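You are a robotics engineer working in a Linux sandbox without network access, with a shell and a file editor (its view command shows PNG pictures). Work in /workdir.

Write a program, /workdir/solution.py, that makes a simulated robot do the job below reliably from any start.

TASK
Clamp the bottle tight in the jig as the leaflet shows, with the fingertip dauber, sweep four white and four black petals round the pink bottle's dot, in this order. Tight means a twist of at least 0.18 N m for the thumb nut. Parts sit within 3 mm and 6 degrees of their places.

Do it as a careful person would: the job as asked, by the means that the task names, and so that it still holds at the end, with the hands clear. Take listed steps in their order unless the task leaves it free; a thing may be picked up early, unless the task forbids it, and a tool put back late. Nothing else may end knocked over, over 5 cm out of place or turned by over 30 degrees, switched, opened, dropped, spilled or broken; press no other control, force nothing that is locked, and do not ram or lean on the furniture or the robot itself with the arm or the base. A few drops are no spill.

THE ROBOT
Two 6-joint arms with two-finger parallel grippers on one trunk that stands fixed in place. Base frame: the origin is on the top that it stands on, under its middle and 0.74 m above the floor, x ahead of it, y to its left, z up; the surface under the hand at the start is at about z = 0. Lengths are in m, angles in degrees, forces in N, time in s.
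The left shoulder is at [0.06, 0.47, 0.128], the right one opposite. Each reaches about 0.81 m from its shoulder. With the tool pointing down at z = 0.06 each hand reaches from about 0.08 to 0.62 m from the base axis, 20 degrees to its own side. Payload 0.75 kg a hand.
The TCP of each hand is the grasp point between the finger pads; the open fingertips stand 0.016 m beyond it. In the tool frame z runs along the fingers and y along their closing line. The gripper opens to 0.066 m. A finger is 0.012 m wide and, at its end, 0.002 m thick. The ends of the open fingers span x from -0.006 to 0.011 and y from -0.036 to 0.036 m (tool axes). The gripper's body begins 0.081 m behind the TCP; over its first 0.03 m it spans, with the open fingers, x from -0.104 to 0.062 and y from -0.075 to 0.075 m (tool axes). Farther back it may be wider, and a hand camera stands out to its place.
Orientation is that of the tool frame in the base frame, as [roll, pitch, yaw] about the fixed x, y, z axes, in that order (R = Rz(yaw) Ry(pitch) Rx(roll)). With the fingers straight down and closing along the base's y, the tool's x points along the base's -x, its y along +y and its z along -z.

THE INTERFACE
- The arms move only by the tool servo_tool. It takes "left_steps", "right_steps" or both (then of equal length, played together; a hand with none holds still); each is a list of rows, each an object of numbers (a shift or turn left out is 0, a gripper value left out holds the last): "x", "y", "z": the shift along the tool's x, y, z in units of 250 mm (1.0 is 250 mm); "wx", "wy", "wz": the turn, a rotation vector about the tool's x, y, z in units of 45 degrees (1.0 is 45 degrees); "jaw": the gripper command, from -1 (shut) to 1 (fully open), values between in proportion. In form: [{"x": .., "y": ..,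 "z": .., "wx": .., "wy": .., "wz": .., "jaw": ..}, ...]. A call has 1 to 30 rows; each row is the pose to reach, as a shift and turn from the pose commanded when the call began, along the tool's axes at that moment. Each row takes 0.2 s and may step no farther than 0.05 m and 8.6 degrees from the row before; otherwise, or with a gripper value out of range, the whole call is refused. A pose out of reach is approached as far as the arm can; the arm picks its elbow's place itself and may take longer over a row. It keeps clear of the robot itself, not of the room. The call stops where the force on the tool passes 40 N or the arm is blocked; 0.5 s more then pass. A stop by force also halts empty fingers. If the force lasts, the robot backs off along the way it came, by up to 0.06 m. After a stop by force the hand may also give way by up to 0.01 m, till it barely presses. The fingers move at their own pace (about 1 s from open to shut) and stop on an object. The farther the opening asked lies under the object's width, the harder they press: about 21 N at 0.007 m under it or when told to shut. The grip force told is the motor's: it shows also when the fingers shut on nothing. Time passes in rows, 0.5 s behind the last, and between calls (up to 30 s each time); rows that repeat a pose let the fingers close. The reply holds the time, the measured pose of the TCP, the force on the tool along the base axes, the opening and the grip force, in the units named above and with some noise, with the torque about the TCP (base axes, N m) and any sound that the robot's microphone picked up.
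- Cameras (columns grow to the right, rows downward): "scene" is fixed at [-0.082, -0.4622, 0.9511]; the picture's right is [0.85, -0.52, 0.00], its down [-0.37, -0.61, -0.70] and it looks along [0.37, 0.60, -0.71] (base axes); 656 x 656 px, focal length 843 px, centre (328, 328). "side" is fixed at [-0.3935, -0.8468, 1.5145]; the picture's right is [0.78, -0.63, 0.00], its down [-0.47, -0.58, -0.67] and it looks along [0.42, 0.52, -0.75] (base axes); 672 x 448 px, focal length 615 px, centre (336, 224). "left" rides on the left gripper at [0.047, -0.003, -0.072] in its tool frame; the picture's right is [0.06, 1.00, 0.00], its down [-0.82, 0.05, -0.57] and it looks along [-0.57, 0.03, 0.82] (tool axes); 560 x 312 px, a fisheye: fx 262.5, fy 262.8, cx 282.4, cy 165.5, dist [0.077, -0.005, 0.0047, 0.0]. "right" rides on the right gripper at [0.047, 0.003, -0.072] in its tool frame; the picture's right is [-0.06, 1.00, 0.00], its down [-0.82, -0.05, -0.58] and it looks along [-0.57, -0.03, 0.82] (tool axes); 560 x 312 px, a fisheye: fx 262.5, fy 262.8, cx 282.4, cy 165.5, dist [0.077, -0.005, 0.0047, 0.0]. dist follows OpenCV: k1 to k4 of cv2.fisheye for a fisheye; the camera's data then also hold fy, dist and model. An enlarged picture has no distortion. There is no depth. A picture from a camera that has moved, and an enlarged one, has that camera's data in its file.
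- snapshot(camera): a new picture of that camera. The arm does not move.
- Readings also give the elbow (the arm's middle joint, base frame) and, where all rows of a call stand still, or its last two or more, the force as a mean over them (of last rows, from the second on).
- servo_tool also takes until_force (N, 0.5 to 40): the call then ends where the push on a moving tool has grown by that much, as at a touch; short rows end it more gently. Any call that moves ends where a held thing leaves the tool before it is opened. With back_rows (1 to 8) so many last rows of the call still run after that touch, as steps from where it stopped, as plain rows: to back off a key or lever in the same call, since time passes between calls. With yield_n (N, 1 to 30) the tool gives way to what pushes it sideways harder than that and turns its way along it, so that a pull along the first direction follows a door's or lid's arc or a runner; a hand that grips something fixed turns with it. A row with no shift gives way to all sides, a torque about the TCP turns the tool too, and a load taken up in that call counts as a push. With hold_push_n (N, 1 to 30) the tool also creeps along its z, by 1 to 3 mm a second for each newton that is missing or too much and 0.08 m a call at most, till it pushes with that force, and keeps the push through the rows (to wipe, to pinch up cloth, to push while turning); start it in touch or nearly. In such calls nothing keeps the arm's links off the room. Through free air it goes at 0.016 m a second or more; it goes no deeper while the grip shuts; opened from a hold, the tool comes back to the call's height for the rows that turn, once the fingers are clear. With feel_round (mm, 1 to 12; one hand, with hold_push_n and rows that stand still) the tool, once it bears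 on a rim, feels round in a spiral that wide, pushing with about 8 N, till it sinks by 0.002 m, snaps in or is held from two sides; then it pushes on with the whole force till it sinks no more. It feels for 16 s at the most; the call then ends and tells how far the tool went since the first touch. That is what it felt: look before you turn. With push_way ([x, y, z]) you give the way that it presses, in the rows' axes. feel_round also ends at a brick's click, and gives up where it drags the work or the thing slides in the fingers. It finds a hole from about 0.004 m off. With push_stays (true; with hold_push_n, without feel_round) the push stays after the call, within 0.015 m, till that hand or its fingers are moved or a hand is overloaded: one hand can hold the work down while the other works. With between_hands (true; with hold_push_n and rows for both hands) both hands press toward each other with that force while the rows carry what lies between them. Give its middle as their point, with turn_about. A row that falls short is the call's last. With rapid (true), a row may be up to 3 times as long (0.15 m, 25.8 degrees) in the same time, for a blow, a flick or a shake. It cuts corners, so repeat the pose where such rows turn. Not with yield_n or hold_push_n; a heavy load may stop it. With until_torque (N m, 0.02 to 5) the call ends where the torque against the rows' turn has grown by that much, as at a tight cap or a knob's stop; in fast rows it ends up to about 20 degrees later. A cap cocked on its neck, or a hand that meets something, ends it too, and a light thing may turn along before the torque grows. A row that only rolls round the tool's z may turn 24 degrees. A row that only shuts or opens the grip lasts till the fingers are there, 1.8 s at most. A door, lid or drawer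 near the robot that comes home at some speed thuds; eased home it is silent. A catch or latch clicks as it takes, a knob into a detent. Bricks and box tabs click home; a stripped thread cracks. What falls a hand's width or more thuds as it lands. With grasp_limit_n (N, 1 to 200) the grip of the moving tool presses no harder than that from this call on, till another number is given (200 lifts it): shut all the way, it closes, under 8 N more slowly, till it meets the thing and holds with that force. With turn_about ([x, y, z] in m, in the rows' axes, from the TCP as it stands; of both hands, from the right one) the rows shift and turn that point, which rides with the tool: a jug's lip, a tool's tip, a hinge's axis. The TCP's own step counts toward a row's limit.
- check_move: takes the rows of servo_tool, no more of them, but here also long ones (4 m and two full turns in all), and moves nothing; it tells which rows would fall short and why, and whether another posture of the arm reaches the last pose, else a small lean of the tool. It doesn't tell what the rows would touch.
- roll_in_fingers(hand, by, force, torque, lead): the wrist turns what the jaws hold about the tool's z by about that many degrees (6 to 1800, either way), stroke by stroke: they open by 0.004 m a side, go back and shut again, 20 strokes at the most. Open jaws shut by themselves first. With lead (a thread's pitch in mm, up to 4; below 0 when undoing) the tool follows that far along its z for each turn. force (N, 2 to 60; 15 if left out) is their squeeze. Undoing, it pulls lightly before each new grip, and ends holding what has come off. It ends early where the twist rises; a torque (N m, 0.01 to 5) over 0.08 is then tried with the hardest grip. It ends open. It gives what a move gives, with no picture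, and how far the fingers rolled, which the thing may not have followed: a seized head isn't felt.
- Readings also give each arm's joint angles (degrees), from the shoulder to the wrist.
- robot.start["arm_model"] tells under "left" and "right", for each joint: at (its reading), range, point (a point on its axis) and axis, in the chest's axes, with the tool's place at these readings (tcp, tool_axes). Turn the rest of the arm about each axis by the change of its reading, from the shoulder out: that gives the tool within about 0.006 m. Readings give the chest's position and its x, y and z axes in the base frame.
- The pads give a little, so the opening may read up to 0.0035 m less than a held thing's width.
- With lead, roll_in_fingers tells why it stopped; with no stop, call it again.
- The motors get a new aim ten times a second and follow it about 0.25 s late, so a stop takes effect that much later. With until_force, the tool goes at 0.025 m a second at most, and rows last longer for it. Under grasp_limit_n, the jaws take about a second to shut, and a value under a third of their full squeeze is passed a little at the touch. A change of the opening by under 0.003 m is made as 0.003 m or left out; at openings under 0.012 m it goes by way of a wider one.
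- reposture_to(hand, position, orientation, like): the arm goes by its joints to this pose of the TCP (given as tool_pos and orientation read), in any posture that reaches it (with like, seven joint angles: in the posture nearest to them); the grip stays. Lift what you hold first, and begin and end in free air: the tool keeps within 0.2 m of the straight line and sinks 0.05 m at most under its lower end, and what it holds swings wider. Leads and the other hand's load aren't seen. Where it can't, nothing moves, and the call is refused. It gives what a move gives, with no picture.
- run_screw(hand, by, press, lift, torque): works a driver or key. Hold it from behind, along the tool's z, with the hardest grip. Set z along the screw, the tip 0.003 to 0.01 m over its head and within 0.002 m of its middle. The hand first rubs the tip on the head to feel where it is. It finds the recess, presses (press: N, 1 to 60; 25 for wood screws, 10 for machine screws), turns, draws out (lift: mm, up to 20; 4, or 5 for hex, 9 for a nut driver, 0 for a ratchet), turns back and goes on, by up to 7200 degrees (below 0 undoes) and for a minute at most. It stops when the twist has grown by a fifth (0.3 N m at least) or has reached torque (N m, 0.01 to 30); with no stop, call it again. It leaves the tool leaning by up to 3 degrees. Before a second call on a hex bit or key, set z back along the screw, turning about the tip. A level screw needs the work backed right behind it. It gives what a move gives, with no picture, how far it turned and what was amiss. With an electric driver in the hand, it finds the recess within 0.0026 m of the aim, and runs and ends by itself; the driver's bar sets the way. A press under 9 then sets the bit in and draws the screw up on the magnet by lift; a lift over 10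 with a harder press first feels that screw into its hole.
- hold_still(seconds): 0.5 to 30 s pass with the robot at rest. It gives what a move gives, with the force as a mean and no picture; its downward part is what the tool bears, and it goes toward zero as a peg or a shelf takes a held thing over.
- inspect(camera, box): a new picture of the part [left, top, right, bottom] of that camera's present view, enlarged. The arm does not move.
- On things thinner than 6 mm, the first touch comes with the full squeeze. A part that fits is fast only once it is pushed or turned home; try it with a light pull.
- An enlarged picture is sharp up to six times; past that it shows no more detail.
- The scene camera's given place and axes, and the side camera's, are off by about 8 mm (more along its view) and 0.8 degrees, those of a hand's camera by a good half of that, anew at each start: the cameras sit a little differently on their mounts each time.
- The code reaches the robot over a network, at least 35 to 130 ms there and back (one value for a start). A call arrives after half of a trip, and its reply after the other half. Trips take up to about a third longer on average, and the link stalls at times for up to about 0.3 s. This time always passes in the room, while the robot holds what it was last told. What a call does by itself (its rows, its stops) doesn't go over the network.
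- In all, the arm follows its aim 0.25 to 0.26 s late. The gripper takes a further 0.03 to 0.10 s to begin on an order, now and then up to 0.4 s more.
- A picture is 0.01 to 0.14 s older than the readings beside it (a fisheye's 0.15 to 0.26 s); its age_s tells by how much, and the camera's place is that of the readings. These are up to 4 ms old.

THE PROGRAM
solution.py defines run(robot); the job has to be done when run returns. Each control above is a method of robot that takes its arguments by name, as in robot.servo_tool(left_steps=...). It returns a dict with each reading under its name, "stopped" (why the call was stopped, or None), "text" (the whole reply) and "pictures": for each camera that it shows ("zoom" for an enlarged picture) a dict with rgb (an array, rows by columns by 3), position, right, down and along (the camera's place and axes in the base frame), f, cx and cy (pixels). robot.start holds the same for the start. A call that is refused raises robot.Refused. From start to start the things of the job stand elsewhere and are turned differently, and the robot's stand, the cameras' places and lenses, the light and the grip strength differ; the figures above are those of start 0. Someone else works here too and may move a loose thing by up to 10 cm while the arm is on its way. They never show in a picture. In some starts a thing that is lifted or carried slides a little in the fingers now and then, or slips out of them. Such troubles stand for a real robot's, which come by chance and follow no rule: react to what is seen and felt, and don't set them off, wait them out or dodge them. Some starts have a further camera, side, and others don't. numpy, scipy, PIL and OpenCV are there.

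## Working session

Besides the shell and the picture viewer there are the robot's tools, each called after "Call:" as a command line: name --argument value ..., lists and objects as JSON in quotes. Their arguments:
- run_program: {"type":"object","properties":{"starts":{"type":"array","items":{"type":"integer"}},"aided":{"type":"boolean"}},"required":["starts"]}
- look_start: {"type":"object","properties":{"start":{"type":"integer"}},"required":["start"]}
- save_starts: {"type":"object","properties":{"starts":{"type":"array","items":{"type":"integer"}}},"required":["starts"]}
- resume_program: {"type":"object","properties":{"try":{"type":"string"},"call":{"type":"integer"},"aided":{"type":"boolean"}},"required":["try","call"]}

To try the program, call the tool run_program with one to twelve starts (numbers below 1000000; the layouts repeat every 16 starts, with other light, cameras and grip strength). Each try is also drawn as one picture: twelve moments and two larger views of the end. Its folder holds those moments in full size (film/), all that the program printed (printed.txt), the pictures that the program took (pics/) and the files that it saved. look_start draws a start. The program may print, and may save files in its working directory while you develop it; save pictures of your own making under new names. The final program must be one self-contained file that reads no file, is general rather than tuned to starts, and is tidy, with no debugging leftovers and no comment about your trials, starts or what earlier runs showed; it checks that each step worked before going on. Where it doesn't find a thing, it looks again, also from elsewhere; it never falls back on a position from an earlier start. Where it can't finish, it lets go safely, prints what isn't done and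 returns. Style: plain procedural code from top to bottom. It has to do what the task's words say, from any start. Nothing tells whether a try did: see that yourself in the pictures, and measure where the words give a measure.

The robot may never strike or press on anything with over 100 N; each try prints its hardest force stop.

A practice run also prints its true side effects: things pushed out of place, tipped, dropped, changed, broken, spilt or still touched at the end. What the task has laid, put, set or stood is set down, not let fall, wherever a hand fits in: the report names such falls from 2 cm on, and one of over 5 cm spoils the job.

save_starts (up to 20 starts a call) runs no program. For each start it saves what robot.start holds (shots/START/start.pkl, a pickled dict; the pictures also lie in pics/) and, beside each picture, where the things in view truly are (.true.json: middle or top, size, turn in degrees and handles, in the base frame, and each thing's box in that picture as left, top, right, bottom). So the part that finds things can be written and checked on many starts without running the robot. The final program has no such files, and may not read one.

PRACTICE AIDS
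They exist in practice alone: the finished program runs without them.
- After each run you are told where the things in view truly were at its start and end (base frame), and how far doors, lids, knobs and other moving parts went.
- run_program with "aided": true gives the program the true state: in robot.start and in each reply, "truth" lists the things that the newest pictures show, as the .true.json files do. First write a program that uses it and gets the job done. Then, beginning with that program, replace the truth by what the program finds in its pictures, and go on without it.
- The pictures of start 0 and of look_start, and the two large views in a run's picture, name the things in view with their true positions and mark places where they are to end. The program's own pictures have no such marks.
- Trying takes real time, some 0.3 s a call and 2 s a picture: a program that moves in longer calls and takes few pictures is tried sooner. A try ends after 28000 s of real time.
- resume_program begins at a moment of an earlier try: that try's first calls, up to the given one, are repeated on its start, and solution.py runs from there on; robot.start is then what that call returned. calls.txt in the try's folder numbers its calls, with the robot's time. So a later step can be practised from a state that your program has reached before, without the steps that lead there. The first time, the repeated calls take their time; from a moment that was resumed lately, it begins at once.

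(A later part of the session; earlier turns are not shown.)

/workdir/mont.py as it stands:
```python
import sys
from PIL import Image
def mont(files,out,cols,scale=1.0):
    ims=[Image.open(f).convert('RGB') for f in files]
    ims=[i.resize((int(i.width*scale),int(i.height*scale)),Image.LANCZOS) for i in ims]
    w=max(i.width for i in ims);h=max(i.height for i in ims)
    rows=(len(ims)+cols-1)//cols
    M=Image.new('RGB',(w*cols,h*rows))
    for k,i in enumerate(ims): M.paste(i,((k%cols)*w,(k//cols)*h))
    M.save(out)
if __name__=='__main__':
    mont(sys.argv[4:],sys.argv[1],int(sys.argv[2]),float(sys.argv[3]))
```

View /tmp/a.png

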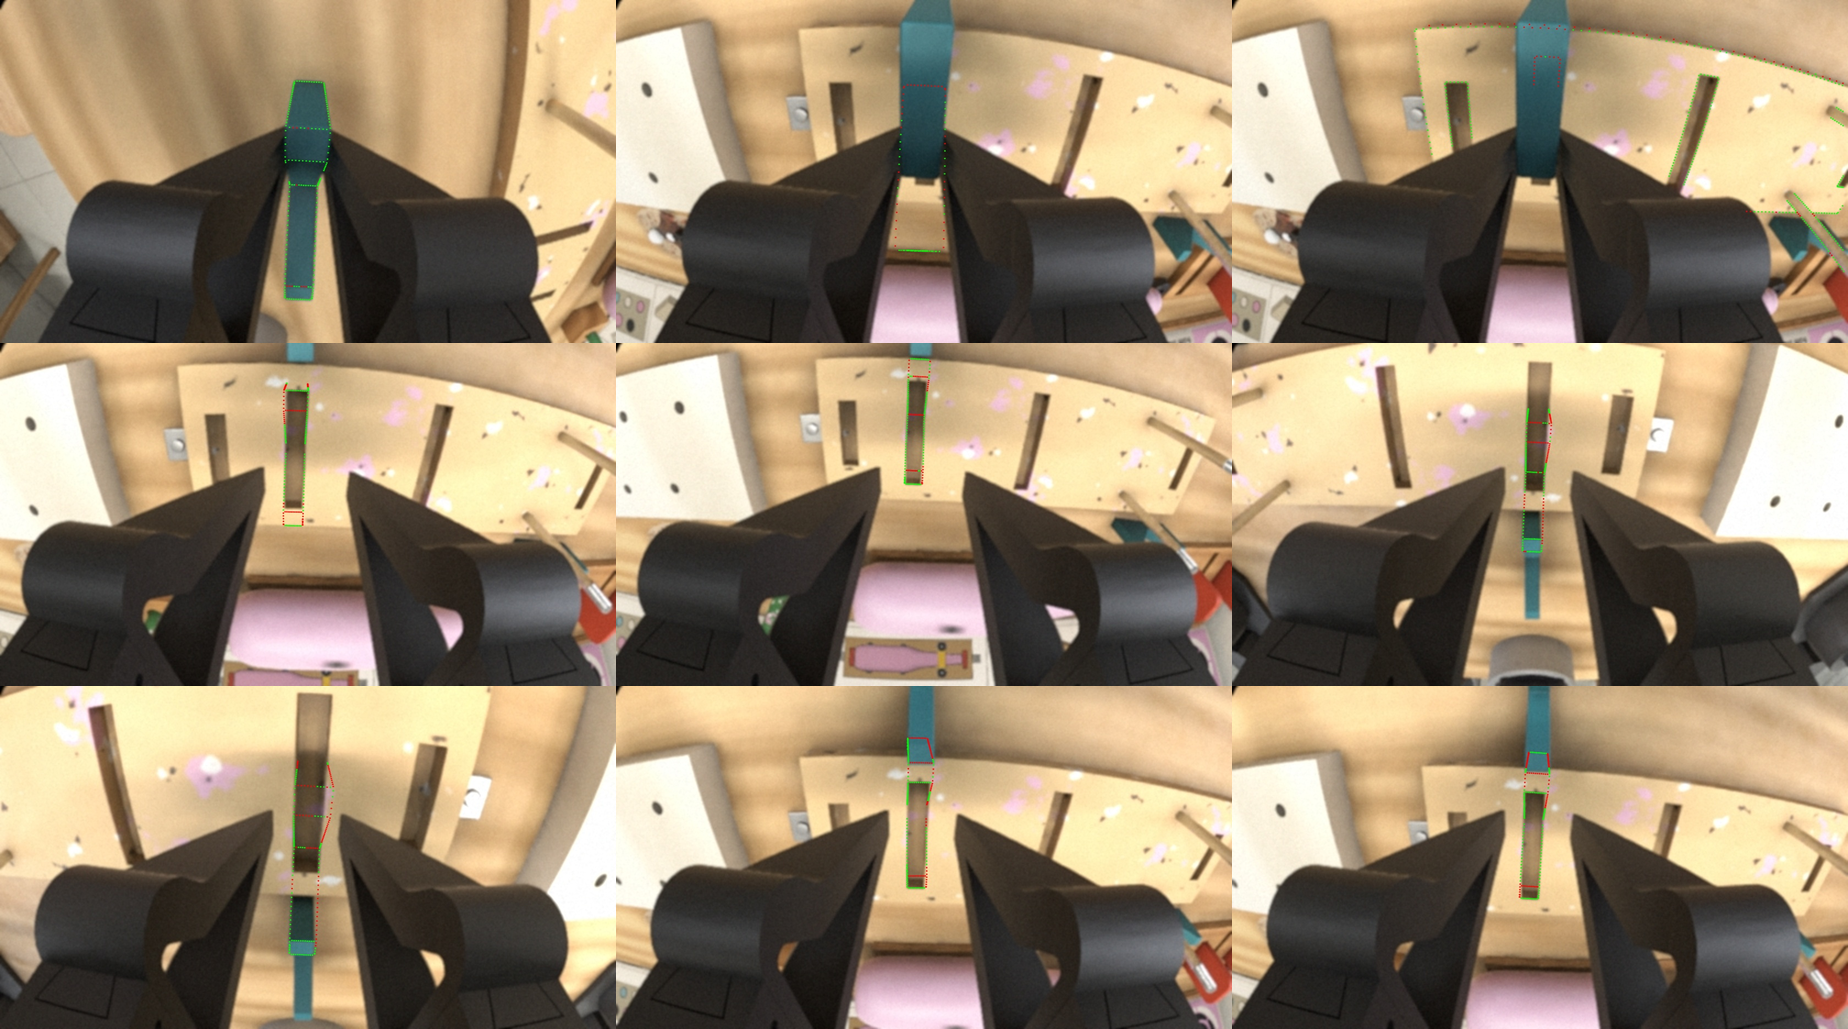

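```bash
cd /workdir; cat src/e_plan.py; sed -n 80,200p src/c_vision.py; sed -n 80,100p runs/065_start45/calls.txt
```

```text
# ---------------------------------------------------------------- keeping clear

ROOMY = 0.02      # the distance from everything that long moves keep


def finger_solids(opening, grow):
    sections = (((8.9, -1), (0, 2), 15.5), ((20, -21), (5, 26), -39), ((26, -28), (6, 34), -52), ((20, -28), (8, 34), -80))
    return [solid([(x, side * (opening / 2 + y), z) for xs, ys, z in piece for x in xs for y in ys], grow)
            for side in (1, -1) for piece in (sections[:2], sections[1:])]


@cache
def hand_skin(opening):
    """Points on the fingers, the rail, the camera, the mount opposite it and the wrist, in the tool's frame."""
    body = (((-28, 26), (-75, 75), (-115, -81)), ((35, 62), (-12, 12), (-88, -64)),
            ((-104, -55), (-23, 23), (-140, -98)), ((-32, 32), (-35, 35), (-230, -115)))
    return np.concatenate([skin(finger_solids(opening, 0), 6), skin([block(*ranges) for ranges in body], 13)])


def distance_to(things, clouds):
    """For each cloud of points, its least distance from the things' solids; below zero where it reaches into one."""
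    least = np.full(len(clouds), ROOMY + 0.025)
    points, owners = clouds.reshape(-1, 3), np.repeat(np.arange(len(clouds)), clouds.shape[1])
    low, high = points.min(0), points.max(0)
    for thing in things:
        for body in thing["shape"]["solids"]:
            corners = carry(thing["pose"], body["corners"])
            start, end = corners.min(0) - least.max(), corners.max(0) + least.max()
            if (start < high).all() and (end > low).all():
                near = ((points > start) & (points < end)).all(1)
                gaps = carry(inv(thing["pose"]), points[near]) @ body["planes"][:, :3].T + body["planes"][:, 3]
                np.minimum.at(least, owners[near], gaps.max(1))
    return least


def obstacles(arm, room, *spared):
    """All that stands on the table, but for the held part and the spared ones."""
    parts = [part for part in room["parts"] if not any(part is other for other in (arm["load"], *spared))]
    return [room["jig"]] + room["racks"] + parts


def off_foot(points):
    """How far points, given from the arm's foot, are from the space that the robot keeps free round that foot."""
    radius, height = np.hypot(points[..., 0], points[..., 1]), points[..., 2]
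    return np.minimum(np.maximum(radius - 0.106, height - 0.076), np.maximum(radius - 0.068, height - 0.17)).min(-1)


def clearance(arm, room, angles, things, opening, cargo=None):
    """For rows of joint angles, how far the hand, points that it carries and the arm's links are from everything."""
    tools, axes, points = forward(arm, angles)
    true = warp(arm, angles, arm["errors"]) @ tools
    own = hand_skin(round(opening))
    hand = (own if cargo is None else np.concatenate([own, cargo])) @ true[:, :3, :3].transpose(0, 2, 1) + true[:, None, :3, 3]
    own = own @ tools[:, :3, :3].transpose(0, 2, 1) + tools[:, None, :3, 3]
    shoulder, elbow, wrist = points[:, 1], points[:, 2], points[:, 4]
    knee = shoulder + Rotation.from_rotvec(-11.3 * DEG * axes[:, 1]).apply(elbow - shoulder)
    links = np.concatenate([np.linspace(shoulder, knee, 16, axis=1), np.linspace(elbow, wrist, 12, axis=1)], 1)
    upper_arm = np.linalg.norm(own[:, ::5, None] - links[:, None, :12:2], axis=-1).min((1, 2)) - 0.05
    foot_error = arm["errors"][10:] * MM
    return np.min([distance_to(things + room["walls"], hand), distance_to(room["walls"], links + foot_error) - 0.022,
                   hand[..., 2].min(1) + 0.007, upper_arm, off_foot(own - arm["foot"]),
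                   off_foot(hand - arm["foot"] - foot_error) + 0.008], 0)


def cargo_of(arm):
    return carry(arm["grip"], arm["load"]["kind"]["skin"]) if arm["load"] else None


def swing(arm, goal):
    """A move in which all joints turn evenly to the goal's angles."""
    fine = forward(arm, np.linspace(arm["angles"], goal, 21))[0]
    length, angle = (20 * max(np.linalg.norm(to_vector(inv(a) @ b)[part]) for a, b in zip(fine, fine[1:]))
                     for part in (slice(3), slice(3, 6)))
    shares = eased(np.r_[length, 0, 0, angle, 0, 0], 28 if length > 0.08 else 28 / 3, 8.0)
    arm["fix"] = np.zeros(6)
    follow(arm, inv(fine[0]) @ forward(arm, arm["angles"] + np.outer(shares, goal - arm["angles"]))[0])


def stations(a, b):
    """Joint angles at short intervals on an even move."""
    return np.linspace(a, b, int(np.abs(b - a)[:5].max() / 1.5 + abs(b - a)[5] / 8) + 3)


def way_out(arm, start, hub, measure):
    """Joint angles on the roomiest short way from start to the hub, found step by step on a lattice."""
    moves = np.array([move for move in product((-1, 0, 1), (-1, 0, 1), (0, 1)) if any(move)])
    least = min(measure(start)[0] - 0.0015, 0.003)
    hub = np.r_[hub[:5], start[5]]
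    queue, visited = [(0.0, 0.0, (0, 0, 0), [tuple(start)])], set()
    while queue and len(visited) < 500:
        _, cost, cell, way = heappop(queue)
        if cell not in visited:
            visited.add(cell)
            here = np.array(way[-1])
            if measure(here)[0] > ROOMY and measure(stations(here, hub)).min() > ROOMY:
                return np.array(way + [hub])
            steps = np.linalg.solve(joint_rates(arm, here), np.c_[moves * 0.012, 0 * moves].T).T * [1, 1, 1, 1, 1, 0]
            steps *= np.minimum(1, 10 / np.abs(steps).max(1, keepdims=True))
            gaps = np.minimum(measure(here + steps / 2), measure(here + steps))
            costs = cost + np.linalg.norm(moves, axis=1) * (1 + 4 * (1 - gaps / ROOMY).clip(0) ** 2)
            remaining = np.linalg.norm(forward(arm, here + steps)[0][:, :3, 3] - forward(arm, hub)[0][0, :3, 3], axis=1)
            for k in np.flatnonzero((gaps > least) & (overreach(arm, here + steps) < max(overreach(arm, here)[0], 0))):
                heappush(queue, (costs[k] + 2 * remaining[k] / 0.012, costs[k], tuple(cell + moves[k]),
                                 way + [tuple(here + steps[k])]))
    raise Failed("the %s arm finds no clear way" % arm["side"])


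def find_way(arm, room, goal):
    """Joint angles to pass on a clear way to the goal: by a hub in free air, with all short cuts that are as safe."""
    things, cargo = obstacles(arm, room), cargo_of(arm)

    def measure(angles):
        return clearance(arm, room, angles, things, arm["opening"], cargo)

    if measure(stations(arm["angles"], goal)).min() > ROOMY:
        return [goal]
    inward = unit(room["jig"]["pose"][:3, 3] - arm["foot"])
    hub = angles_for(arm, pose(arm["foot"] + 0.33 * inward + [0, 0, 0.25]) @ DOWN)
    way = np.concatenate([way_out(arm, arm["angles"], hub, measure), way_out(arm, goal, hub, measure)[::-1]])
    gaps, passed = measure(way).clip(None, ROOMY), [0]
    while passed[-1] < len(way) - 1:
        for k in range(len(way) - 1, passed[-1], -1):
            cut = stations(way[passed[-1]], way[k])
            nearest = np.linalg.norm(cut[:, None, :3] - way[passed[-1]:k + 1, :3], axis=-1).argmin(1)
            if k == passed[-1] + 1 or (measure(cut) > gaps[passed[-1] + nearest] - 0.002).all():
                passed.append(k)
                break
    debug("way with", len(passed) - 2, "vias; gaps", gaps[passed] / MM)
    return way[passed[1:]]


def travel(arm, room, target):
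    """Goes to a true pose on a clear way."""
    goal = angles_for(arm, target)
    if goal is None:
        raise Failed("a pose is out of the %s arm's reach" % arm["side"])
    for angles in find_way(arm, room, goal):
        swing(arm, angles)


def go_home(arm, room):
    for angles in find_way(arm, room, arm["home"]):
        swing(arm, angles)
    edges = outline(thing, camera[:3, 3])
    points = carry(thing["pose"], edges[:, :3])
    sight = unit(points - camera[:3, 3])
    keep = in_frame(view, project(view, carry(inv(camera), points))) & (sight @ camera[:3, 2] > 0.3)
    keep &= np.abs((sight * (edges[:, 3:] @ thing["pose"][:3, :3].T)).sum(1)) < 0.995
    edges, points = edges[keep], points[keep]
    return edges[~hidden(camera[:3, 3], points, [thing] + [b for b in blockers if b is not thing])]


def tinted(colours, tint):
    """How surely, from 0 to 1, these logarithmic colours are of a tint."""
    return np.clip(0.5 + (colours @ np.float32(tint[0]) - tint[1]) / 0.12, 0, 1)


def nearest_steps(view, pixels, normals, reach, tint=None):
    """For each point, the distance along its normal to the likeliest colour step, and its strength.

    With a tint, steps that have it on one side are preferred.
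    """
    offsets = np.arange(-reach - 1.5, reach + 1.6, 0.5)
    tangents = normals[:, ::-1] * [1, -1]
    lines = pixels[:, None] + offsets[:, None] * normals[:, None]
    profile = sum(sample(view["image"], lines + k * tangents[:, None]) for k in (-2, -1, 0, 1, 2)) / 5
    slope = np.linalg.norm(profile[:, 4:] - profile[:, :-4], axis=-1)
    middle, before, after = slope[:, 1:-1], slope[:, :-2], slope[:, 2:]
    places = offsets[3:-3] + 0.25 * (after - before) / np.maximum(2 * middle - before - after, 1e-6)
    peaks = (middle >= before) & (middle > after)
    merit = np.where(peaks, np.sqrt(np.minimum(middle, 0.8)) * np.exp(-0.5 * (offsets[3:-3] / (0.8 * reach)) ** 2), 0)
    if tint:
        own = tinted(profile, tint)
        merit *= 0.25 + 0.75 * np.maximum(own[:, :-6], own[:, 6:])
    best = merit.argmax(1)[:, None]
    strength = np.take_along_axis(np.where(peaks, middle, 0), best, 1)[:, 0]
    return np.where(strength > 0, np.take_along_axis(places, best, 1)[:, 0], 0), strength


def edge_rates(view, relative, edges, normals):
    """How far the edge points move along their normals as their thing shifts and turns in its own frame."""
    points = carry(relative, edges[:, :3])
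    base = project(view, points)
    push = np.stack([((project(view, points + 1e-5 * axis) - base) * normals).sum(1) / 1e-5
                     for axis in relative[:3, :3].T], 1)
    return np.c_[push, np.cross(edges[:, :3], push)]


def transfer(T):
    """Carries a small shift and turn from the frame at T to the frame that T is given in."""
    A = np.zeros((6, 6))
    A[:3, :3] = A[3:, 3:] = T[:3, :3]
    A[:3, 3:] = np.cross(T[:3, 3], T[:3, :3].T).T
    return A


def fit(views, camera, things, blockers=(), doubt=None, reaches=(8, 5, 3, 2, 2)):
    """Moves the camera and the things until the things' edges lie on the pictures' colour steps.

    The views share one camera. doubt is the covariance of its pose (None: it is fixed); a thing's
    "doubt" tells how far it may be from its "guess". Each thing gets a new "pose", its "match"
    (the share of its edges that were found) and their "count". Returns the camera's pose.
    """
    first, size = camera, 6 * (len(things) + 1)
    finest = min(view["f"] for view in views)
    for reach in reaches:
        found = []
        for view in views:
            span = min(reach * (view["f"] / finest if reach > 2 else 1), 30)
            for k, thing in enumerate(things):
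                edges = visible_edges(view, camera, thing, list(things) + list(blockers))
                if len(edges):
                    pixels, normals = traces(view, inv(camera) @ thing["pose"], edges)
                    offsets, strength = nearest_steps(view, pixels, normals, span, thing["shape"]["tint"])
                    crowding = np.minimum(1, view["f"] / 400) if len(views) > 1 else 1
                    found.append((view, k, edges, normals, pixels + offsets[:, None] * normals,
                                  crowding * np.clip((strength - 0.04) / 0.15, 0, 1), span))
        for _ in range(3):
            H, g = np.zeros((size, size)), np.zeros(size)
            H[:6, :6] = np.linalg.inv(np.eye(6) * 1e-14 + (0 if doubt is None else doubt))
            g[:6] = -H[:6, :6] @ to_vector(inv(first) @ camera)
            for k, thing in enumerate(things):
                own = slice(6 * k + 6, 6 * k + 12)
                H[own, own] = np.linalg.inv(np.eye(6) * 1e-14 + thing["doubt"])
                g[own] = -H[own, own] @ to_vector(inv(thing["guess"]) @ thing["pose"])
                thing["count"], thing["hits"] = 0, 0
            for view, k, edges, normals, targets, trust, span in found:
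                relative = inv(camera) @ things[k]["pose"]
                miss = ((targets - project(view, carry(relative, edges[:, :3]))) * normals).sum(1)
                scale = max(0.35 * span, 0.7)
                weight = trust / (1 + (miss / scale) ** 2) ** 2 / (2 * scale) ** 2
                J = np.zeros((len(edges), size))
                J[:, 6 * k + 6:6 * k + 12] = edge_rates(view, relative, edges, normals)
                J[:, :6] = -J[:, 6 * k + 6:6 * k + 12] @ transfer(inv(relative))
                H += J.T @ (J * weight[:, None])
                g += J.T @ (weight * miss)
                things[k]["count"] += len(edges)
                things[k]["hits"] += ((trust > 0.1) & (np.abs(miss) < 1.2 + 0.0008 * view["f"])).sum()
            step = np.linalg.solve(H, g)
            camera = camera @ from_vector(step[:6])
            for k, thing in enumerate(things):
                thing["pose"] = thing["pose"] @ from_vector(step[6 * k + 6:6 * k + 12])
    for thing in things:
        thing["match"] = thing["hits"] / max(thing["count"], 1)
    views[0]["doubt"] = np.linalg.inv(H)[:6, :6]
    return camera


def edge_maps(view, slack):
    """For eight edge directions, how strong an edge of that direction lies within slack pixels."""
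    dx, dy = (cv2.Sobel(view["image"], cv2.CV_32F, *order) / 4 for order in ((1, 0), (0, 1)))
    total = np.sqrt((dx ** 2 + dy ** 2).sum(-1)) + 1e-6
    disc = cv2.getStructuringElement(cv2.MORPH_ELLIPSE, (2 * slack + 1, 2 * slack + 1))
    maps = []
    for angle in np.arange(8) * np.pi / 8:
        part = np.linalg.norm(dx * np.cos(angle) + dy * np.sin(angle), axis=-1) / total
        strength = (np.clip((total - 0.06) / 0.25, 0, 1) * part ** 10).astype(np.float32)
        maps.append(cv2.GaussianBlur(cv2.dilate(strength, disc), (0, 0), 0.5 * slack + 0.3))
    return np.stack(maps)


def agreement(view, maps, relatives, edges):
    """Mean edge strength under a thing's edges, for many poses of it in the camera's frame."""
    points = np.einsum("kij,nj->kni", relatives[:, :3, :3], edges[:, :3]) + relatives[:, None, :3, 3]
80 168.6 s servo_tool
81 168.7 s snapshot
82 200.8 s servo_tool
83 205.5 s servo_tool
84 208.3 s servo_tool
85 208.4 s snapshot
86 209.7 s servo_tool
87 211.9 s servo_tool
88 212.0 s snapshot
89 213.7 s servo_tool
90 215.1 s servo_tool
91 215.2 s snapshot
92 217.4 s servo_tool
93 217.6 s snapshot
94 222.4 s servo_tool
95 222.6 s snapshot
96 227.2 s servo_tool
97 228.2 s servo_tool
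98 229.5 s servo_tool
99 231.1 s hold_still
100 232.7 s servo_tool
```

```bash
cd /workdir/runs/065_start45; python3 ../../mont.py /tmp/a.png 3 0.55 k145* k147* k149* k151* k160* k161* k163* k166* k167*
```

```text
(no output)
```

View /tmp/a.png

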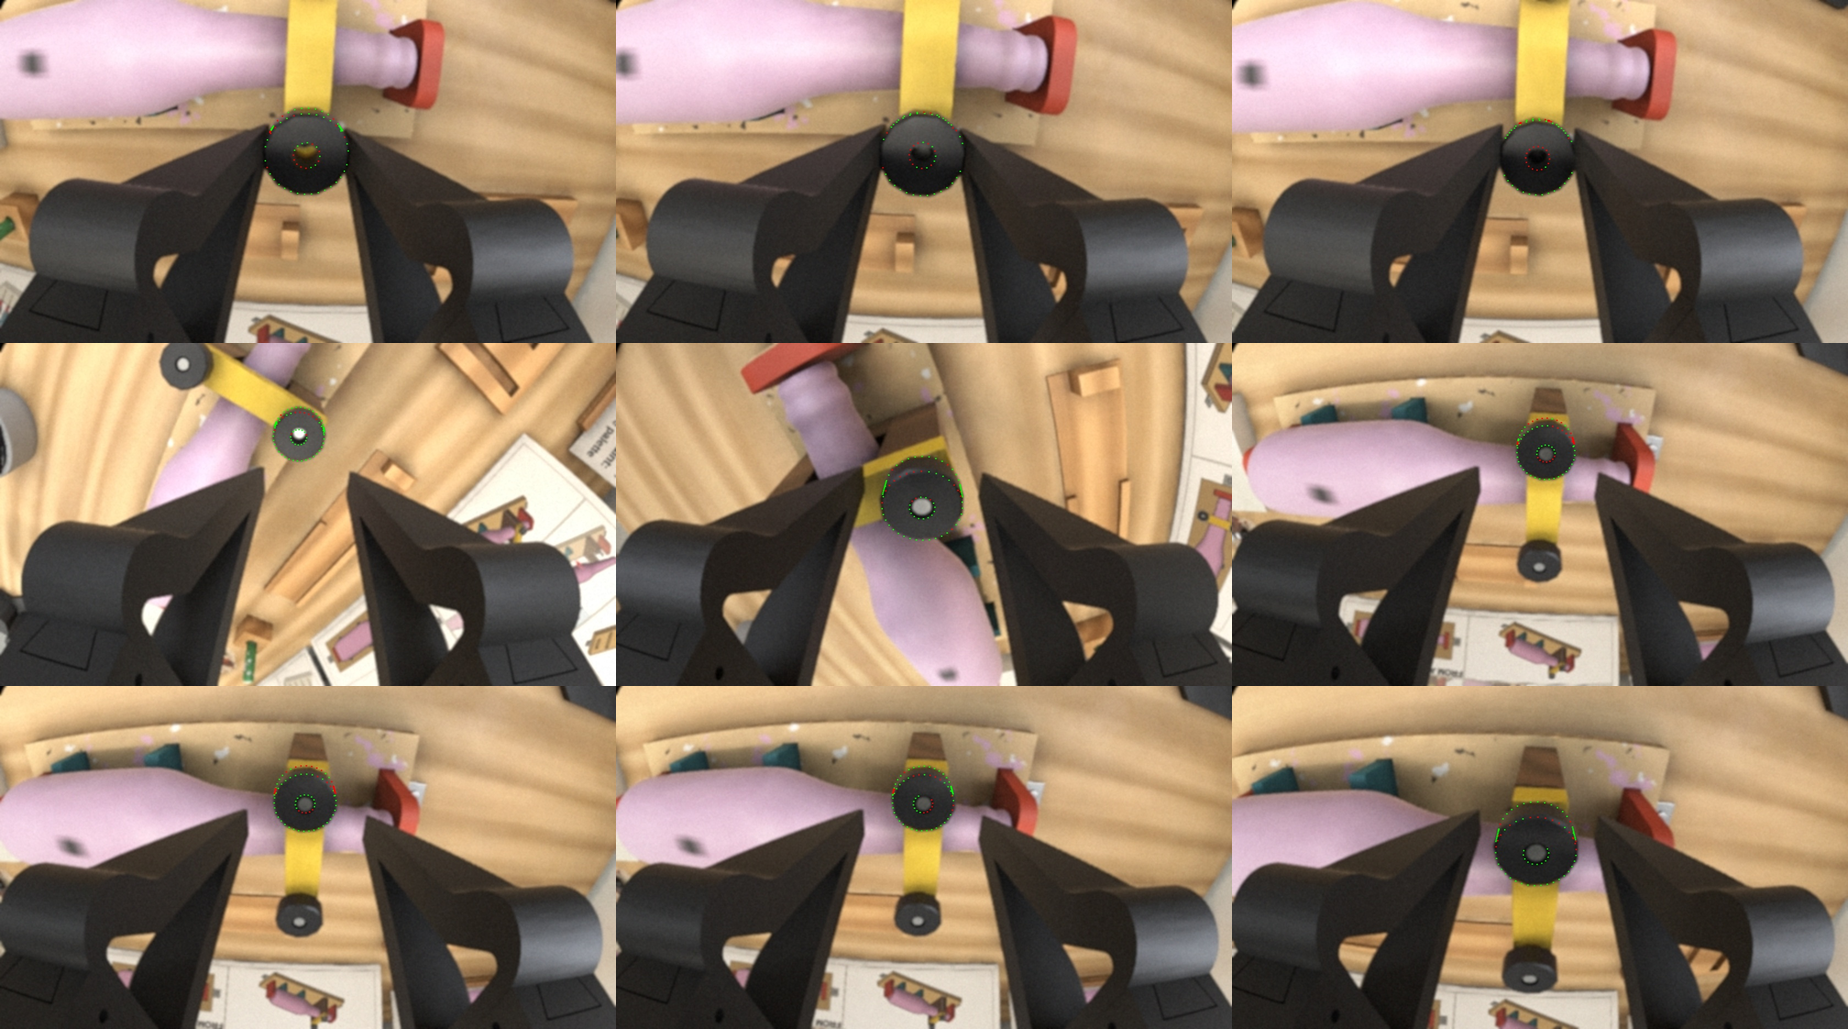

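```bash
cd /workdir; sed -n 200,260p src/c_vision.py; grep -n "nearest_steps\|\"match\"\]" src/*.py | cut -c1-160; cat src/j_paint.py
```

```text
    points = np.einsum("kij,nj->kni", relatives[:, :3, :3], edges[:, :3]) + relatives[:, None, :3, 3]
    pixels = project(view, points)
    along = project(view, points + 1e-3 * np.einsum("kij,nj->kni", relatives[:, :3, :3], edges[:, 3:])) - pixels
    bins = np.round(np.arctan2(-along[..., 0], along[..., 1]) * 8 / np.pi).astype(int) % 8
    inside = in_frame(view, pixels, 1)
    u, v = np.round(np.where(inside[..., None], pixels, 0)).astype(int).transpose(2, 0, 1)
    return np.where(inside, maps[bins, v, u], 0.15).mean(1)


def scatter(T, covariance, count, rng):
    """Poses drawn at random round T, with this covariance in T's own frame."""
    steps = rng.multivariate_normal(np.zeros(6), covariance, count, method="eigh")
    moves = np.tile(np.eye(4), (count, 1, 1))
    moves[:, :3, :3], moves[:, :3, 3] = Rotation.from_rotvec(steps[:, 3:]).as_matrix(), steps[:, :3]
    return T @ moves


def climb(first, covariance, merit, count):
    """The pose of the highest merit round a first one, by ever narrower random tries; merit gets them and a slack."""
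    rng, seeds = np.random.default_rng(0), first[None]
    for slack, narrowing in ((5, 1.1), (3, 0.35), (2, 0.15), (1, 0.06)):
        tries = np.concatenate([seeds] + [scatter(T, covariance * narrowing ** 2, count // len(seeds), rng)
                                          for T in seeds])
        seeds = tries[np.argsort(-merit(tries, slack))[:12]]
    return seeds[0]


def search(view, camera, thing, blockers, covariance, count=2500):
    """The pose of a thing that suits the picture's edges best, within a covariance round its pose."""
    edges = visible_edges(view, camera, thing, blockers)
    if len(edges) < 10:
        return thing["pose"]
    edges, precision = edges[::1 + len(edges) // 160], np.linalg.inv(covariance + np.eye(6) * 1e-10)

    def merit(tries, slack):
        away = inv(thing["pose"]) @ tries
        away = np.c_[away[:, :3, 3], Rotation.from_matrix(away[:, :3, :3]).as_rotvec()]
        return agreement(view, edge_maps(view, slack), inv(camera) @ tries, edges) - 0.002 * ((away @ precision) * away).sum(1)

    return climb(thing["pose"], covariance, merit, count)


def placed(form, T, mm=0.0, degrees=0.0, pivot=np.eye(4)):
    """A thing of this form, believed to be at T within so many millimetres and degrees, in the axes of its pivot."""
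    A = transfer(pivot)
    return {"shape": form, "pose": T, "guess": T, "doubt": A @ np.diag(spread(np.array(mm), np.array(degrees)) ** 2) @ A.T}


def locate(view, camera, guesses, blockers):
    """Searches a picture for a thing within ever wider doubts, until it is plainly found.

    Each guess is the thing with one such doubt. Returns the one whose fit explains the most edges.
    """
    best, most = guesses[0], 0
    for thing in guesses:
        wide = np.trace(thing["doubt"][3:, 3:]) > (9 * DEG) ** 2 or np.trace(thing["doubt"][:3, :3]) > (15 * MM) ** 2
        thing["pose"] = search(view, camera, thing, blockers, thing["doubt"], 4000 if wide else 1000)
        fit([view], camera, [thing], blockers, reaches=(4, 3, 2, 2))
        if thing["count"] <= 20:
            thing["match"] = 0.0
        elif 2 * thing["hits"] - thing["count"] > 1.1 * most:
src/c_vision.py:94:def nearest_steps(view, pixels, normals, reach, tint=None):
src/c_vision.py:150:                    offsets, strength = nearest_steps(view, pixels, normals, span, thing["shape"]["tint"])
src/c_vision.py:180:        thing["match"] = thing["hits"] / max(thing["count"], 1)
src/c_vision.py:259:            thing["match"] = 0.0
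src/c_vision.py:262:        if len(guesses) > 1 and guesses[0]["match"] <= 0.87: debug("      located %.2f of %d" % (thing["match"], thing["count"]))  # debug
src/c_vision.py:263:        if best["match"] > 0.87:
src/f_look.py:50:    if fingers["match"] < 0.6:
src/f_look.py:69:    debug("jig match %.2f of %d" % (jig["match"], jig["count"]), to_vector(inv(tool) @ camera @ inv(arm["mount"])) / spread(1, 1))
src/f_look.py:70:    if jig["match"] < 0.75 or jig["count"] < (200 if wide_search else 60):
src/f_look.py:87:    if load["match"] < 0.6:
src/f_look.py:89:    debug("load match %.2f of %d" % (load["match"], load["count"]), gap(TIPS, load["pose"] @ inv(arm["grip"]) @ TIPS))
src/f_look.py:91:    if load["match"] < 0.6 or arm["opening"] < EMPTY:
src/f_look.py:104:    debug(part["kind"]["name"], "match %.2f of %d" % (seen["match"], seen["count"]), gap(part["pose"], seen["pose"]))
src/f_look.py:106:    if seen["match"] > 0.65:
src/f_look.py:108:    return seen["match"] > 0.65
src/g_find.py:51:        debug("jig by", camera, jig["match"], jig["pose"][:3, 3] / MM, heading(jig["pose"]))
src/g_find.py:52:        if jig["match"] > 0.55:
src/g_survey.py:86:            if locate(view, camera, [seen], hiding)["match"] > 0.75:

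# ---------------------------------------------------------------- the dauber

DAUBER_GRIP = grip_pose(0, 38, -28)
DAUBER_SEAT = (0, 0, 4 * MM)    # where its tip stands in the block


def facing(arm, point):
    """The upright dauber's pose with its tip at a point, turned so that the hand leans toward the arm's foot."""
    return pose(point) @ turn("z", np.arctan2(*(arm["foot"] - point)[1::-1]) / DEG)


def take_dauber(arm, room):
    """Draws the dauber out of its block, which is found under it."""
    dauber = loose(room, HANDLE)[0]
    holder = {**placed(HOLDER["shape"], shift(*dauber["pose"][:2, 3])), "kind": HOLDER}
    set_opening(arm, 34, 4)
    travel(arm, room, facing(arm, dauber["pose"][:3, 3]) @ shift(0.04, 0, 0.03) @ DAUBER_GRIP)
    for way, mm, degrees in (((0.015, 0, 0.005), 6, 25), ((0, 0, 0), 2, 2)):
        view = snapshot(arm)
        if not sight_part(arm, room, holder, view, mm, degrees):
            raise Failed("the dauber's block is not where it was")
        dauber["pose"] = upright = facing(arm, carry(holder["pose"], DAUBER_SEAT))
        if not sight_part(arm, room, dauber, view, 1, 0, 3):
            raise Failed("the dauber is not seen in its block")
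        dauber["pose"] = upright
        glide(arm, facing(arm, dauber["pose"][:3, 3]) @ shift(*way) @ DAUBER_GRIP, 10)
    settle(arm, facing(arm, dauber["pose"][:3, 3]) @ DAUBER_GRIP, (1, 1, 1.5), 1.0)
    arm["grip"] = inv(hand_pose(arm)) @ dauber["pose"]
    set_opening(arm, 0, 3)
    debug("closed", arm["opening"])
    if not 11 < arm["opening"] < 20:
        raise Failed("the fingers missed the dauber")
    room["parts"] = [part for part in room["parts"] if part["kind"] is not HOLDER] + [holder]
    dauber.update(kind=DAUBER, shape=DAUBER["shape"])
    arm["load"] = dauber
    glide(arm, shift(z=0.05) @ hand_pose(arm), 6)
    sight_load(arm, room, snapshot(arm))


def come_to_holder(arm, room, holder):
    """Brings the held dauber over its block, which is searched for if it is not where it was."""
    for attempt in range(2):
        if attempt:
            views = look_round(arm, room, FAR_FAN)
            near = np.linalg.norm(level(0) - holder["pose"][:3, 3], axis=-1) < 0.15
            holder["pose"] = find_flat(views, holder["shape"], near & open_table(arm, room))
            refine(views, holder, [])
        travel(arm, room, shift(z=0.055) @ facing(arm, carry(holder["pose"], DAUBER_SEAT)) @ inv(arm["grip"]))
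        if sight_part(arm, room, holder, snapshot(arm), 6, 25, rise=1):
            return
    raise Failed("the dauber's block is not found")


def put_dauber_back(arm, room):
    """Stands the dauber in its block, without pushing: the fit is close and the block is light."""
    if not arm["load"]:
        take_dauber(arm, room)
    dauber, holder = arm["load"], loose(room, HOLDER)[0]
    come_to_holder(arm, room, holder)
    for _ in range(4):
        for height, mm in ((42, 6), (36, 2)):
            view = snapshot(arm)
            sight_load(arm, room, view)
            if not sight_part(arm, room, holder, view, mm, mm):
                raise Failed("the dauber's block is not where it was")
            place = facing(arm, carry(holder["pose"], DAUBER_SEAT))
            settle(arm, shift(z=height * MM) @ place, (0.8, 0.8, 2), 0.7, point=arm["grip"])
        ease_down(arm, place, 18)
        if off_place(arm, place)[2] < 6 * MM:
            break
        glide(arm, shift(z=0.045 - off_place(arm, place)[2]) @ hand_pose(arm), 6)
    else:
        raise Failed("the dauber does not go into its block")
    let_go(arm, 19)
    dauber.update(kind=HANDLE, shape=HANDLE["shape"], pose=place)
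    look_at_seated(arm, room, dauber)
    if np.linalg.norm(dauber["pose"][:3, 3] - place[:3, 3]) > 7 * MM:
        raise Failed("the dauber does not stand in its block")


# ---------------------------------------------------------------- painting

BALL = shift(z=6 * MM)         # the middle of the dauber's round tip
BODY = 35.8 * MM               # the bottle's radius
TOUCH = 2.0 * MM               # how far the tip's command lies under what it touches, for a good newton
PRESS = 2.5 * MM               # the same while it sweeps
FRICTION = 0.7
GIVE = np.array([[0.4, 0, -0.25], [0, 2.85, 0], [-0.25, 0, 1]])    # the arm's relative give: inward, sideways, upward


def ball(arm):
    return (hand_pose(arm) @ arm["grip"] @ BALL)[:3, 3]


def round_dot(dot, along, across, above=0.0):
    """Points over the bottle's side, from their distances along its surface from the dot."""
    angle = np.asarray(across) / BODY
    return carry(dot, np.stack([along + 0 * angle, (BODY + above) * np.sin(angle), (BODY + above) * np.cos(angle) - BODY], -1))


def creep(arm, point, elbow=0.4):
    """Sends the tip's command to a point and tilts the hand so that the elbow opens by at least so many degrees.

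    The joints then keep sliding the same way and their friction stays the same, so that the
    command's lead over the tip tells how hard it presses. Returns that lead.
    """
    aim, held = arm["aim"], inv(arm["grip"] @ BALL)
    inward = unit((arm["foot"] - aim[:3, 3]) * [1, 1, 0])
    tilted = Rotation.from_rotvec(np.outer([0, 1], np.cross(inward, [0, 0, DEG]))).as_matrix() @ aim[:3, :3]
    angles = [angles_for(arm, T @ held) for T in (aim, pose(point, tilted[0]), pose(point, tilted[1]))]
    if any(each is None for each in angles):
        raise Failed("the dauber's way is out of reach")
    before, shifted, leaning = angles
    after = shifted + (leaning - shifted) * max((before[2] - elbow - shifted[2]) / (leaning[2] - shifted[2]), 0.2)
    tools = forward(arm, np.array([before, after]))[0]
    play(arm, [row(to_vector(inv(tools[0]) @ tools[1]))])
    arm["aim"] = true_pose(arm, after) @ inv(held)
    return arm["aim"][:3, 3] - ball(arm)


def touch_down(arm, point, doubt):
    """Sets the tip's middle lightly down on a point whose height is known within doubt.

    Returns the lead that the command has in free air.
    """
    above = facing(arm, point) @ shift(0.008, 0, doubt + 0.013) @ turn("y", 9)
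    settle(arm, above, (3, 3, 2), 1.5, point=arm["grip"] @ BALL)
    arm["aim"] = hand_pose(arm) @ arm["grip"] @ BALL
    leads = [creep(arm, arm["aim"][:3, 3] - 0.004 * above[:3, 0], 2.0) for _ in range(2)][1:]
    for height in (6, 4, 2, 0):
        lead = np.r_[np.mean(leads[-2:], 0)[:2], np.mean(leads, 0)[2]]
        leads.append(creep(arm, point + lead + [0, 0, doubt + height * MM]))
    debug("leads", np.array(leads)[:, 2] / MM)
    lead, stalled = np.mean(leads[-4:], 0), False
    while ball(arm)[2] > point[2] - doubt - 2 * MM:
        height = ball(arm)[2]
        creep(arm, np.r_[point[:2], height - (2 if stalled else 1) * TOUCH] + lead)
        debug("   down", (ball(arm) - point) / MM, (arm["aim"][:3, 3] - ball(arm) - lead) / MM)
        if stalled and height - ball(arm)[2] < 0.8 * MM:
            return lead
        stalled = height - ball(arm)[2] < 0.8 * MM
    raise Failed("the dauber's tip meets nothing")


def sweep(arm, dot, radius, start, end):
    """Sweeps one petal, an arc round the dot. The arm is soft sideways: its command must run ahead by what it gives."""
    def arc(angle):
        place = radius * np.cos(angle * DEG), radius * np.sin(angle * DEG)
        point = round_dot(dot, *place, 6 * MM)
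        return point, unit(point - round_dot(dot, *place))

    point, normal = arc(start)
    lead, axes = touch_down(arm, point, 3 * MM), facing(arm, point)[:3, :3]
    sunk = (ball(arm) - point) @ normal / normal[2]
    stride, angle, extra = np.sign(end - start) * 2.2 * MM / radius / DEG, start, np.zeros(3)
    for _ in range(40):
        if (end - angle) / stride < 0.3:
            glide(arm, shift(z=0.03) @ hand_pose(arm), 15)
            return
        point, normal = arc(angle + stride)
        way = arc(angle + 1.4 * stride)[0] - ball(arm)
        way = unit(way - (way @ normal) * normal)
        push = FRICTION * way - normal
        ahead = axes @ (GIVE @ axes.T @ (PRESS * push / -push[2]) + [0, 0.8 * MM * way @ axes[:, 1], 0])
        now = creep(arm, point + lead + ahead + extra + [0, 0, sunk])
        miss = point - ball(arm)
        height = -miss @ normal / normal[2]
        sunk = max(min(sunk, (sunk + height) / 2), height - TOUCH / 2)
        extra += 0.4 * (miss + [0, 0, height]) * [1, 1, 0]
        local = carry(inv(dot), ball(arm))
        across = BODY * np.arctan2(local[1], local[2] + BODY)
        angle += wrap(np.arctan2(across, local[0]) / DEG - angle)
        debug("  r %.1f a %.0f h %.1f" % (np.hypot(local[0], across) / MM, angle, height / MM), "extra", extra @ axes / MM, "lead", (now - lead) @ axes / MM)
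        if np.linalg.norm(now - lead) > 0.02 or np.linalg.norm(miss) > 0.008:
            break
    raise Failed("the dauber does not get along its petal")


def look_past_dauber(arm, room, point, aside=0.04):
    """A view of a point from beside it, in which the dauber is measured afresh."""
    travel(arm, room, facing(arm, point) @ shift(0.04, aside, 0.05) @ DAUBER_GRIP)
    view = snapshot(arm)
    for _ in range(2):
        sight_load(arm, room, view)
    sight_jig(arm, room, view)
    return with_tones(arm, view)


def tip_paint(arm, view):
    """The paint that shows on the dauber's tip, or None."""
    spots = np.array(list(product((2.5, 4), (-2, 0, 2), (2, 3)))) * MM
    light, _, yellow = np.median(sample(view["tones"], project(view, carry(inv(arm["mount"]) @ arm["grip"], spots))), 0)
    debug("tip", light, yellow)
    return "black" if light < -0.52 else "white" if yellow < -0.1 else None


def sight_paints(arm, room):
    """Finds the blobs on the palette afresh: from either side of it, else from high above."""
    middle = (room["paints"]["white"] + room["paints"]["black"]) / 2
    for aside in (0.065, -0.065, None):
        views = [look_past_dauber(arm, room, middle + [0, 0, 0.01], aside)] if aside else look_round(arm, room, FAR_FAN)
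        record("pal", arm, views[0], grip=arm["grip"])
        paints = find_paints(views, middle, 0.13)
        if paints:
            room["paints"] = paints
            return
    raise Failed("the palette is not found")


def dip(arm, room, paint):
    """Loads the dauber's tip from a blob on the palette."""
    sight_paints(arm, room)
    point = room["paints"][paint] + [0, 0, 8 * MM]
    travel(arm, room, facing(arm, point) @ shift(0.008, 0, 0.03) @ inv(arm["grip"]))
    touch_down(arm, point, 5 * MM)
    debug("dip", (ball(arm) - point) / MM)
    glide(arm, shift(z=0.04) @ hand_pose(arm), 15)


def unrolled(view, dot, reach):
    """The bottle's side round a dot, in cells of half a millimetre: distances along and across, tones and what is shown."""
    along, across = np.meshgrid(*[np.arange(-half, half, 0.5 * MM) for half in reach])
    return (along, across, *shown_at(view, view["tones"], round_dot(dot, along, across)))


def sight_dot(view, dot, reach):
    """The dot's frame, from the darkest spot on the bottle within reach (along, across) of a guess; None if there is none."""
    along, across, tones, shown = unrolled(view, dot, np.array(reach) + 0.012)
    light = tones[..., 0]
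    dark = (cv2.GaussianBlur(light, (0, 0), 14) - cv2.GaussianBlur(light, (0, 0), 4)) * (cv2.erode(np.uint8(shown), np.ones((25, 25))) > 0)
    dark *= (np.abs(along) < reach[0]) & (np.abs(across) < reach[1])
    spot = np.array([along.flat[dark.argmax()], across.flat[dark.argmax()]])
    if dark.max() < 0.1:
        return None
    for _ in range(3):
        near = np.hypot(along - spot[0], across - spot[1]) < 9 * MM
        weight = (np.percentile(light[near], 80) - 0.1 - light).clip(0) * near
        spot = np.array([(weight * along).sum(), (weight * across).sum()]) / weight.sum()
    debug("dot by", spot / MM, "darkness", dark.max())
    return dot @ shift(spot[0], 0, -BODY) @ turn("x", -spot[1] / BODY / DEG) @ shift(z=BODY)


def sight_slide(arm, room):
    """How far the bottle lies toward its neck from its place: it has some play between the end stops."""
    bottle, place = next(part for part in room["parts"] if part["kind"] is BOTTLE), laid(room["jig"], 0)
    for along, aside in ((0.14, -0.04), (0.16, 0.04)):
        view = look_past_dauber(arm, room, carry(place, [along, 0, BODY]), aside)
        bottle["pose"] = place
        if sight_part(arm, room, bottle, view, 3, 0.3, 0.2, 0.7):
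            debug("SLIDE", -(inv(place) @ bottle["pose"])[0, 3] / MM);truth(arm["robot"], "pink", "scene")
            return -(inv(place) @ bottle["pose"])[0, 3]
    raise Failed("the bottle is not seen in the jig")


def find_dot(arm, room):
    """Finds the dot on the bottle's upper side, from one side of it or else from the other."""
    guess = room["jig"]["pose"] @ shift(0, -0.055, AXIS * MM + BODY) @ turn("z", 90)
    for aside in (0.04, -0.04):
        view = look_past_dauber(arm, room, guess[:3, 3], aside)
        record("d", arm, view, dot=guess, grip=arm["grip"])
        dot = sight_dot(view, guess, (0.03, 0.022))
        if dot is not None:
            debug("DOT", where(room, dot))
            return dot
    raise Failed("the bottle's dot is not found")


def petal_shows(before, after, dot, paint, radius, start, end):
    """Whether a petal's strip has changed between two views: white paint takes the red away, black paint the light."""
    def change(distances, angles):
        distance, angle = np.meshgrid(distances * MM, angles * DEG)
        cells = round_dot(dot, distance * np.cos(angle), distance * np.sin(angle))
        return (shown_at(after, after["tones"], cells)[0] - shown_at(before, before["tones"], cells)[0]).reshape(-1, 3)

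    beside = np.median(change(np.array([32]), np.arange(0, 360, 15)), 0)
    light, red, _ = np.percentile(change(radius + np.arange(-3, 4), np.linspace(start, end, 21)) - beside, 10, axis=0)
    debug("petal change", light, red)
    return (red if paint == "white" else light) < -0.055


def paint_petal(arm, room, paint, radius, start, end):
    """Dips the dauber, sees that its tip has taken the paint, and sweeps a petal. Returns whether it shows."""
    if not arm["load"]:
        take_dauber(arm, room)
    dip(arm, room, paint)
    slide = sight_slide(arm, room)
    if room["dot"] is None:
        room["dot"] = find_dot(arm, room) @ shift(-slide)
    dot = room["dot"] @ shift(slide)
    before = look_past_dauber(arm, room, dot[:3, 3])
    record("w", arm, before, dot=dot, grip=arm["grip"])
    if tip_paint(arm, before) != paint:
        raise Failed("the dauber has not taken the %s paint" % paint)
    glide(arm, facing(arm, dot[:3, 3]) @ shift(0.02, 0, 0.03) @ inv(arm["grip"]))
    sweep(arm, dot, radius * MM, start, end)
    after = look_past_dauber(arm, room, dot[:3, 3])
    record("w", arm, after, dot=dot, grip=arm["grip"])
    return petal_shows(before, after, dot, paint, radius, start, end)
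```

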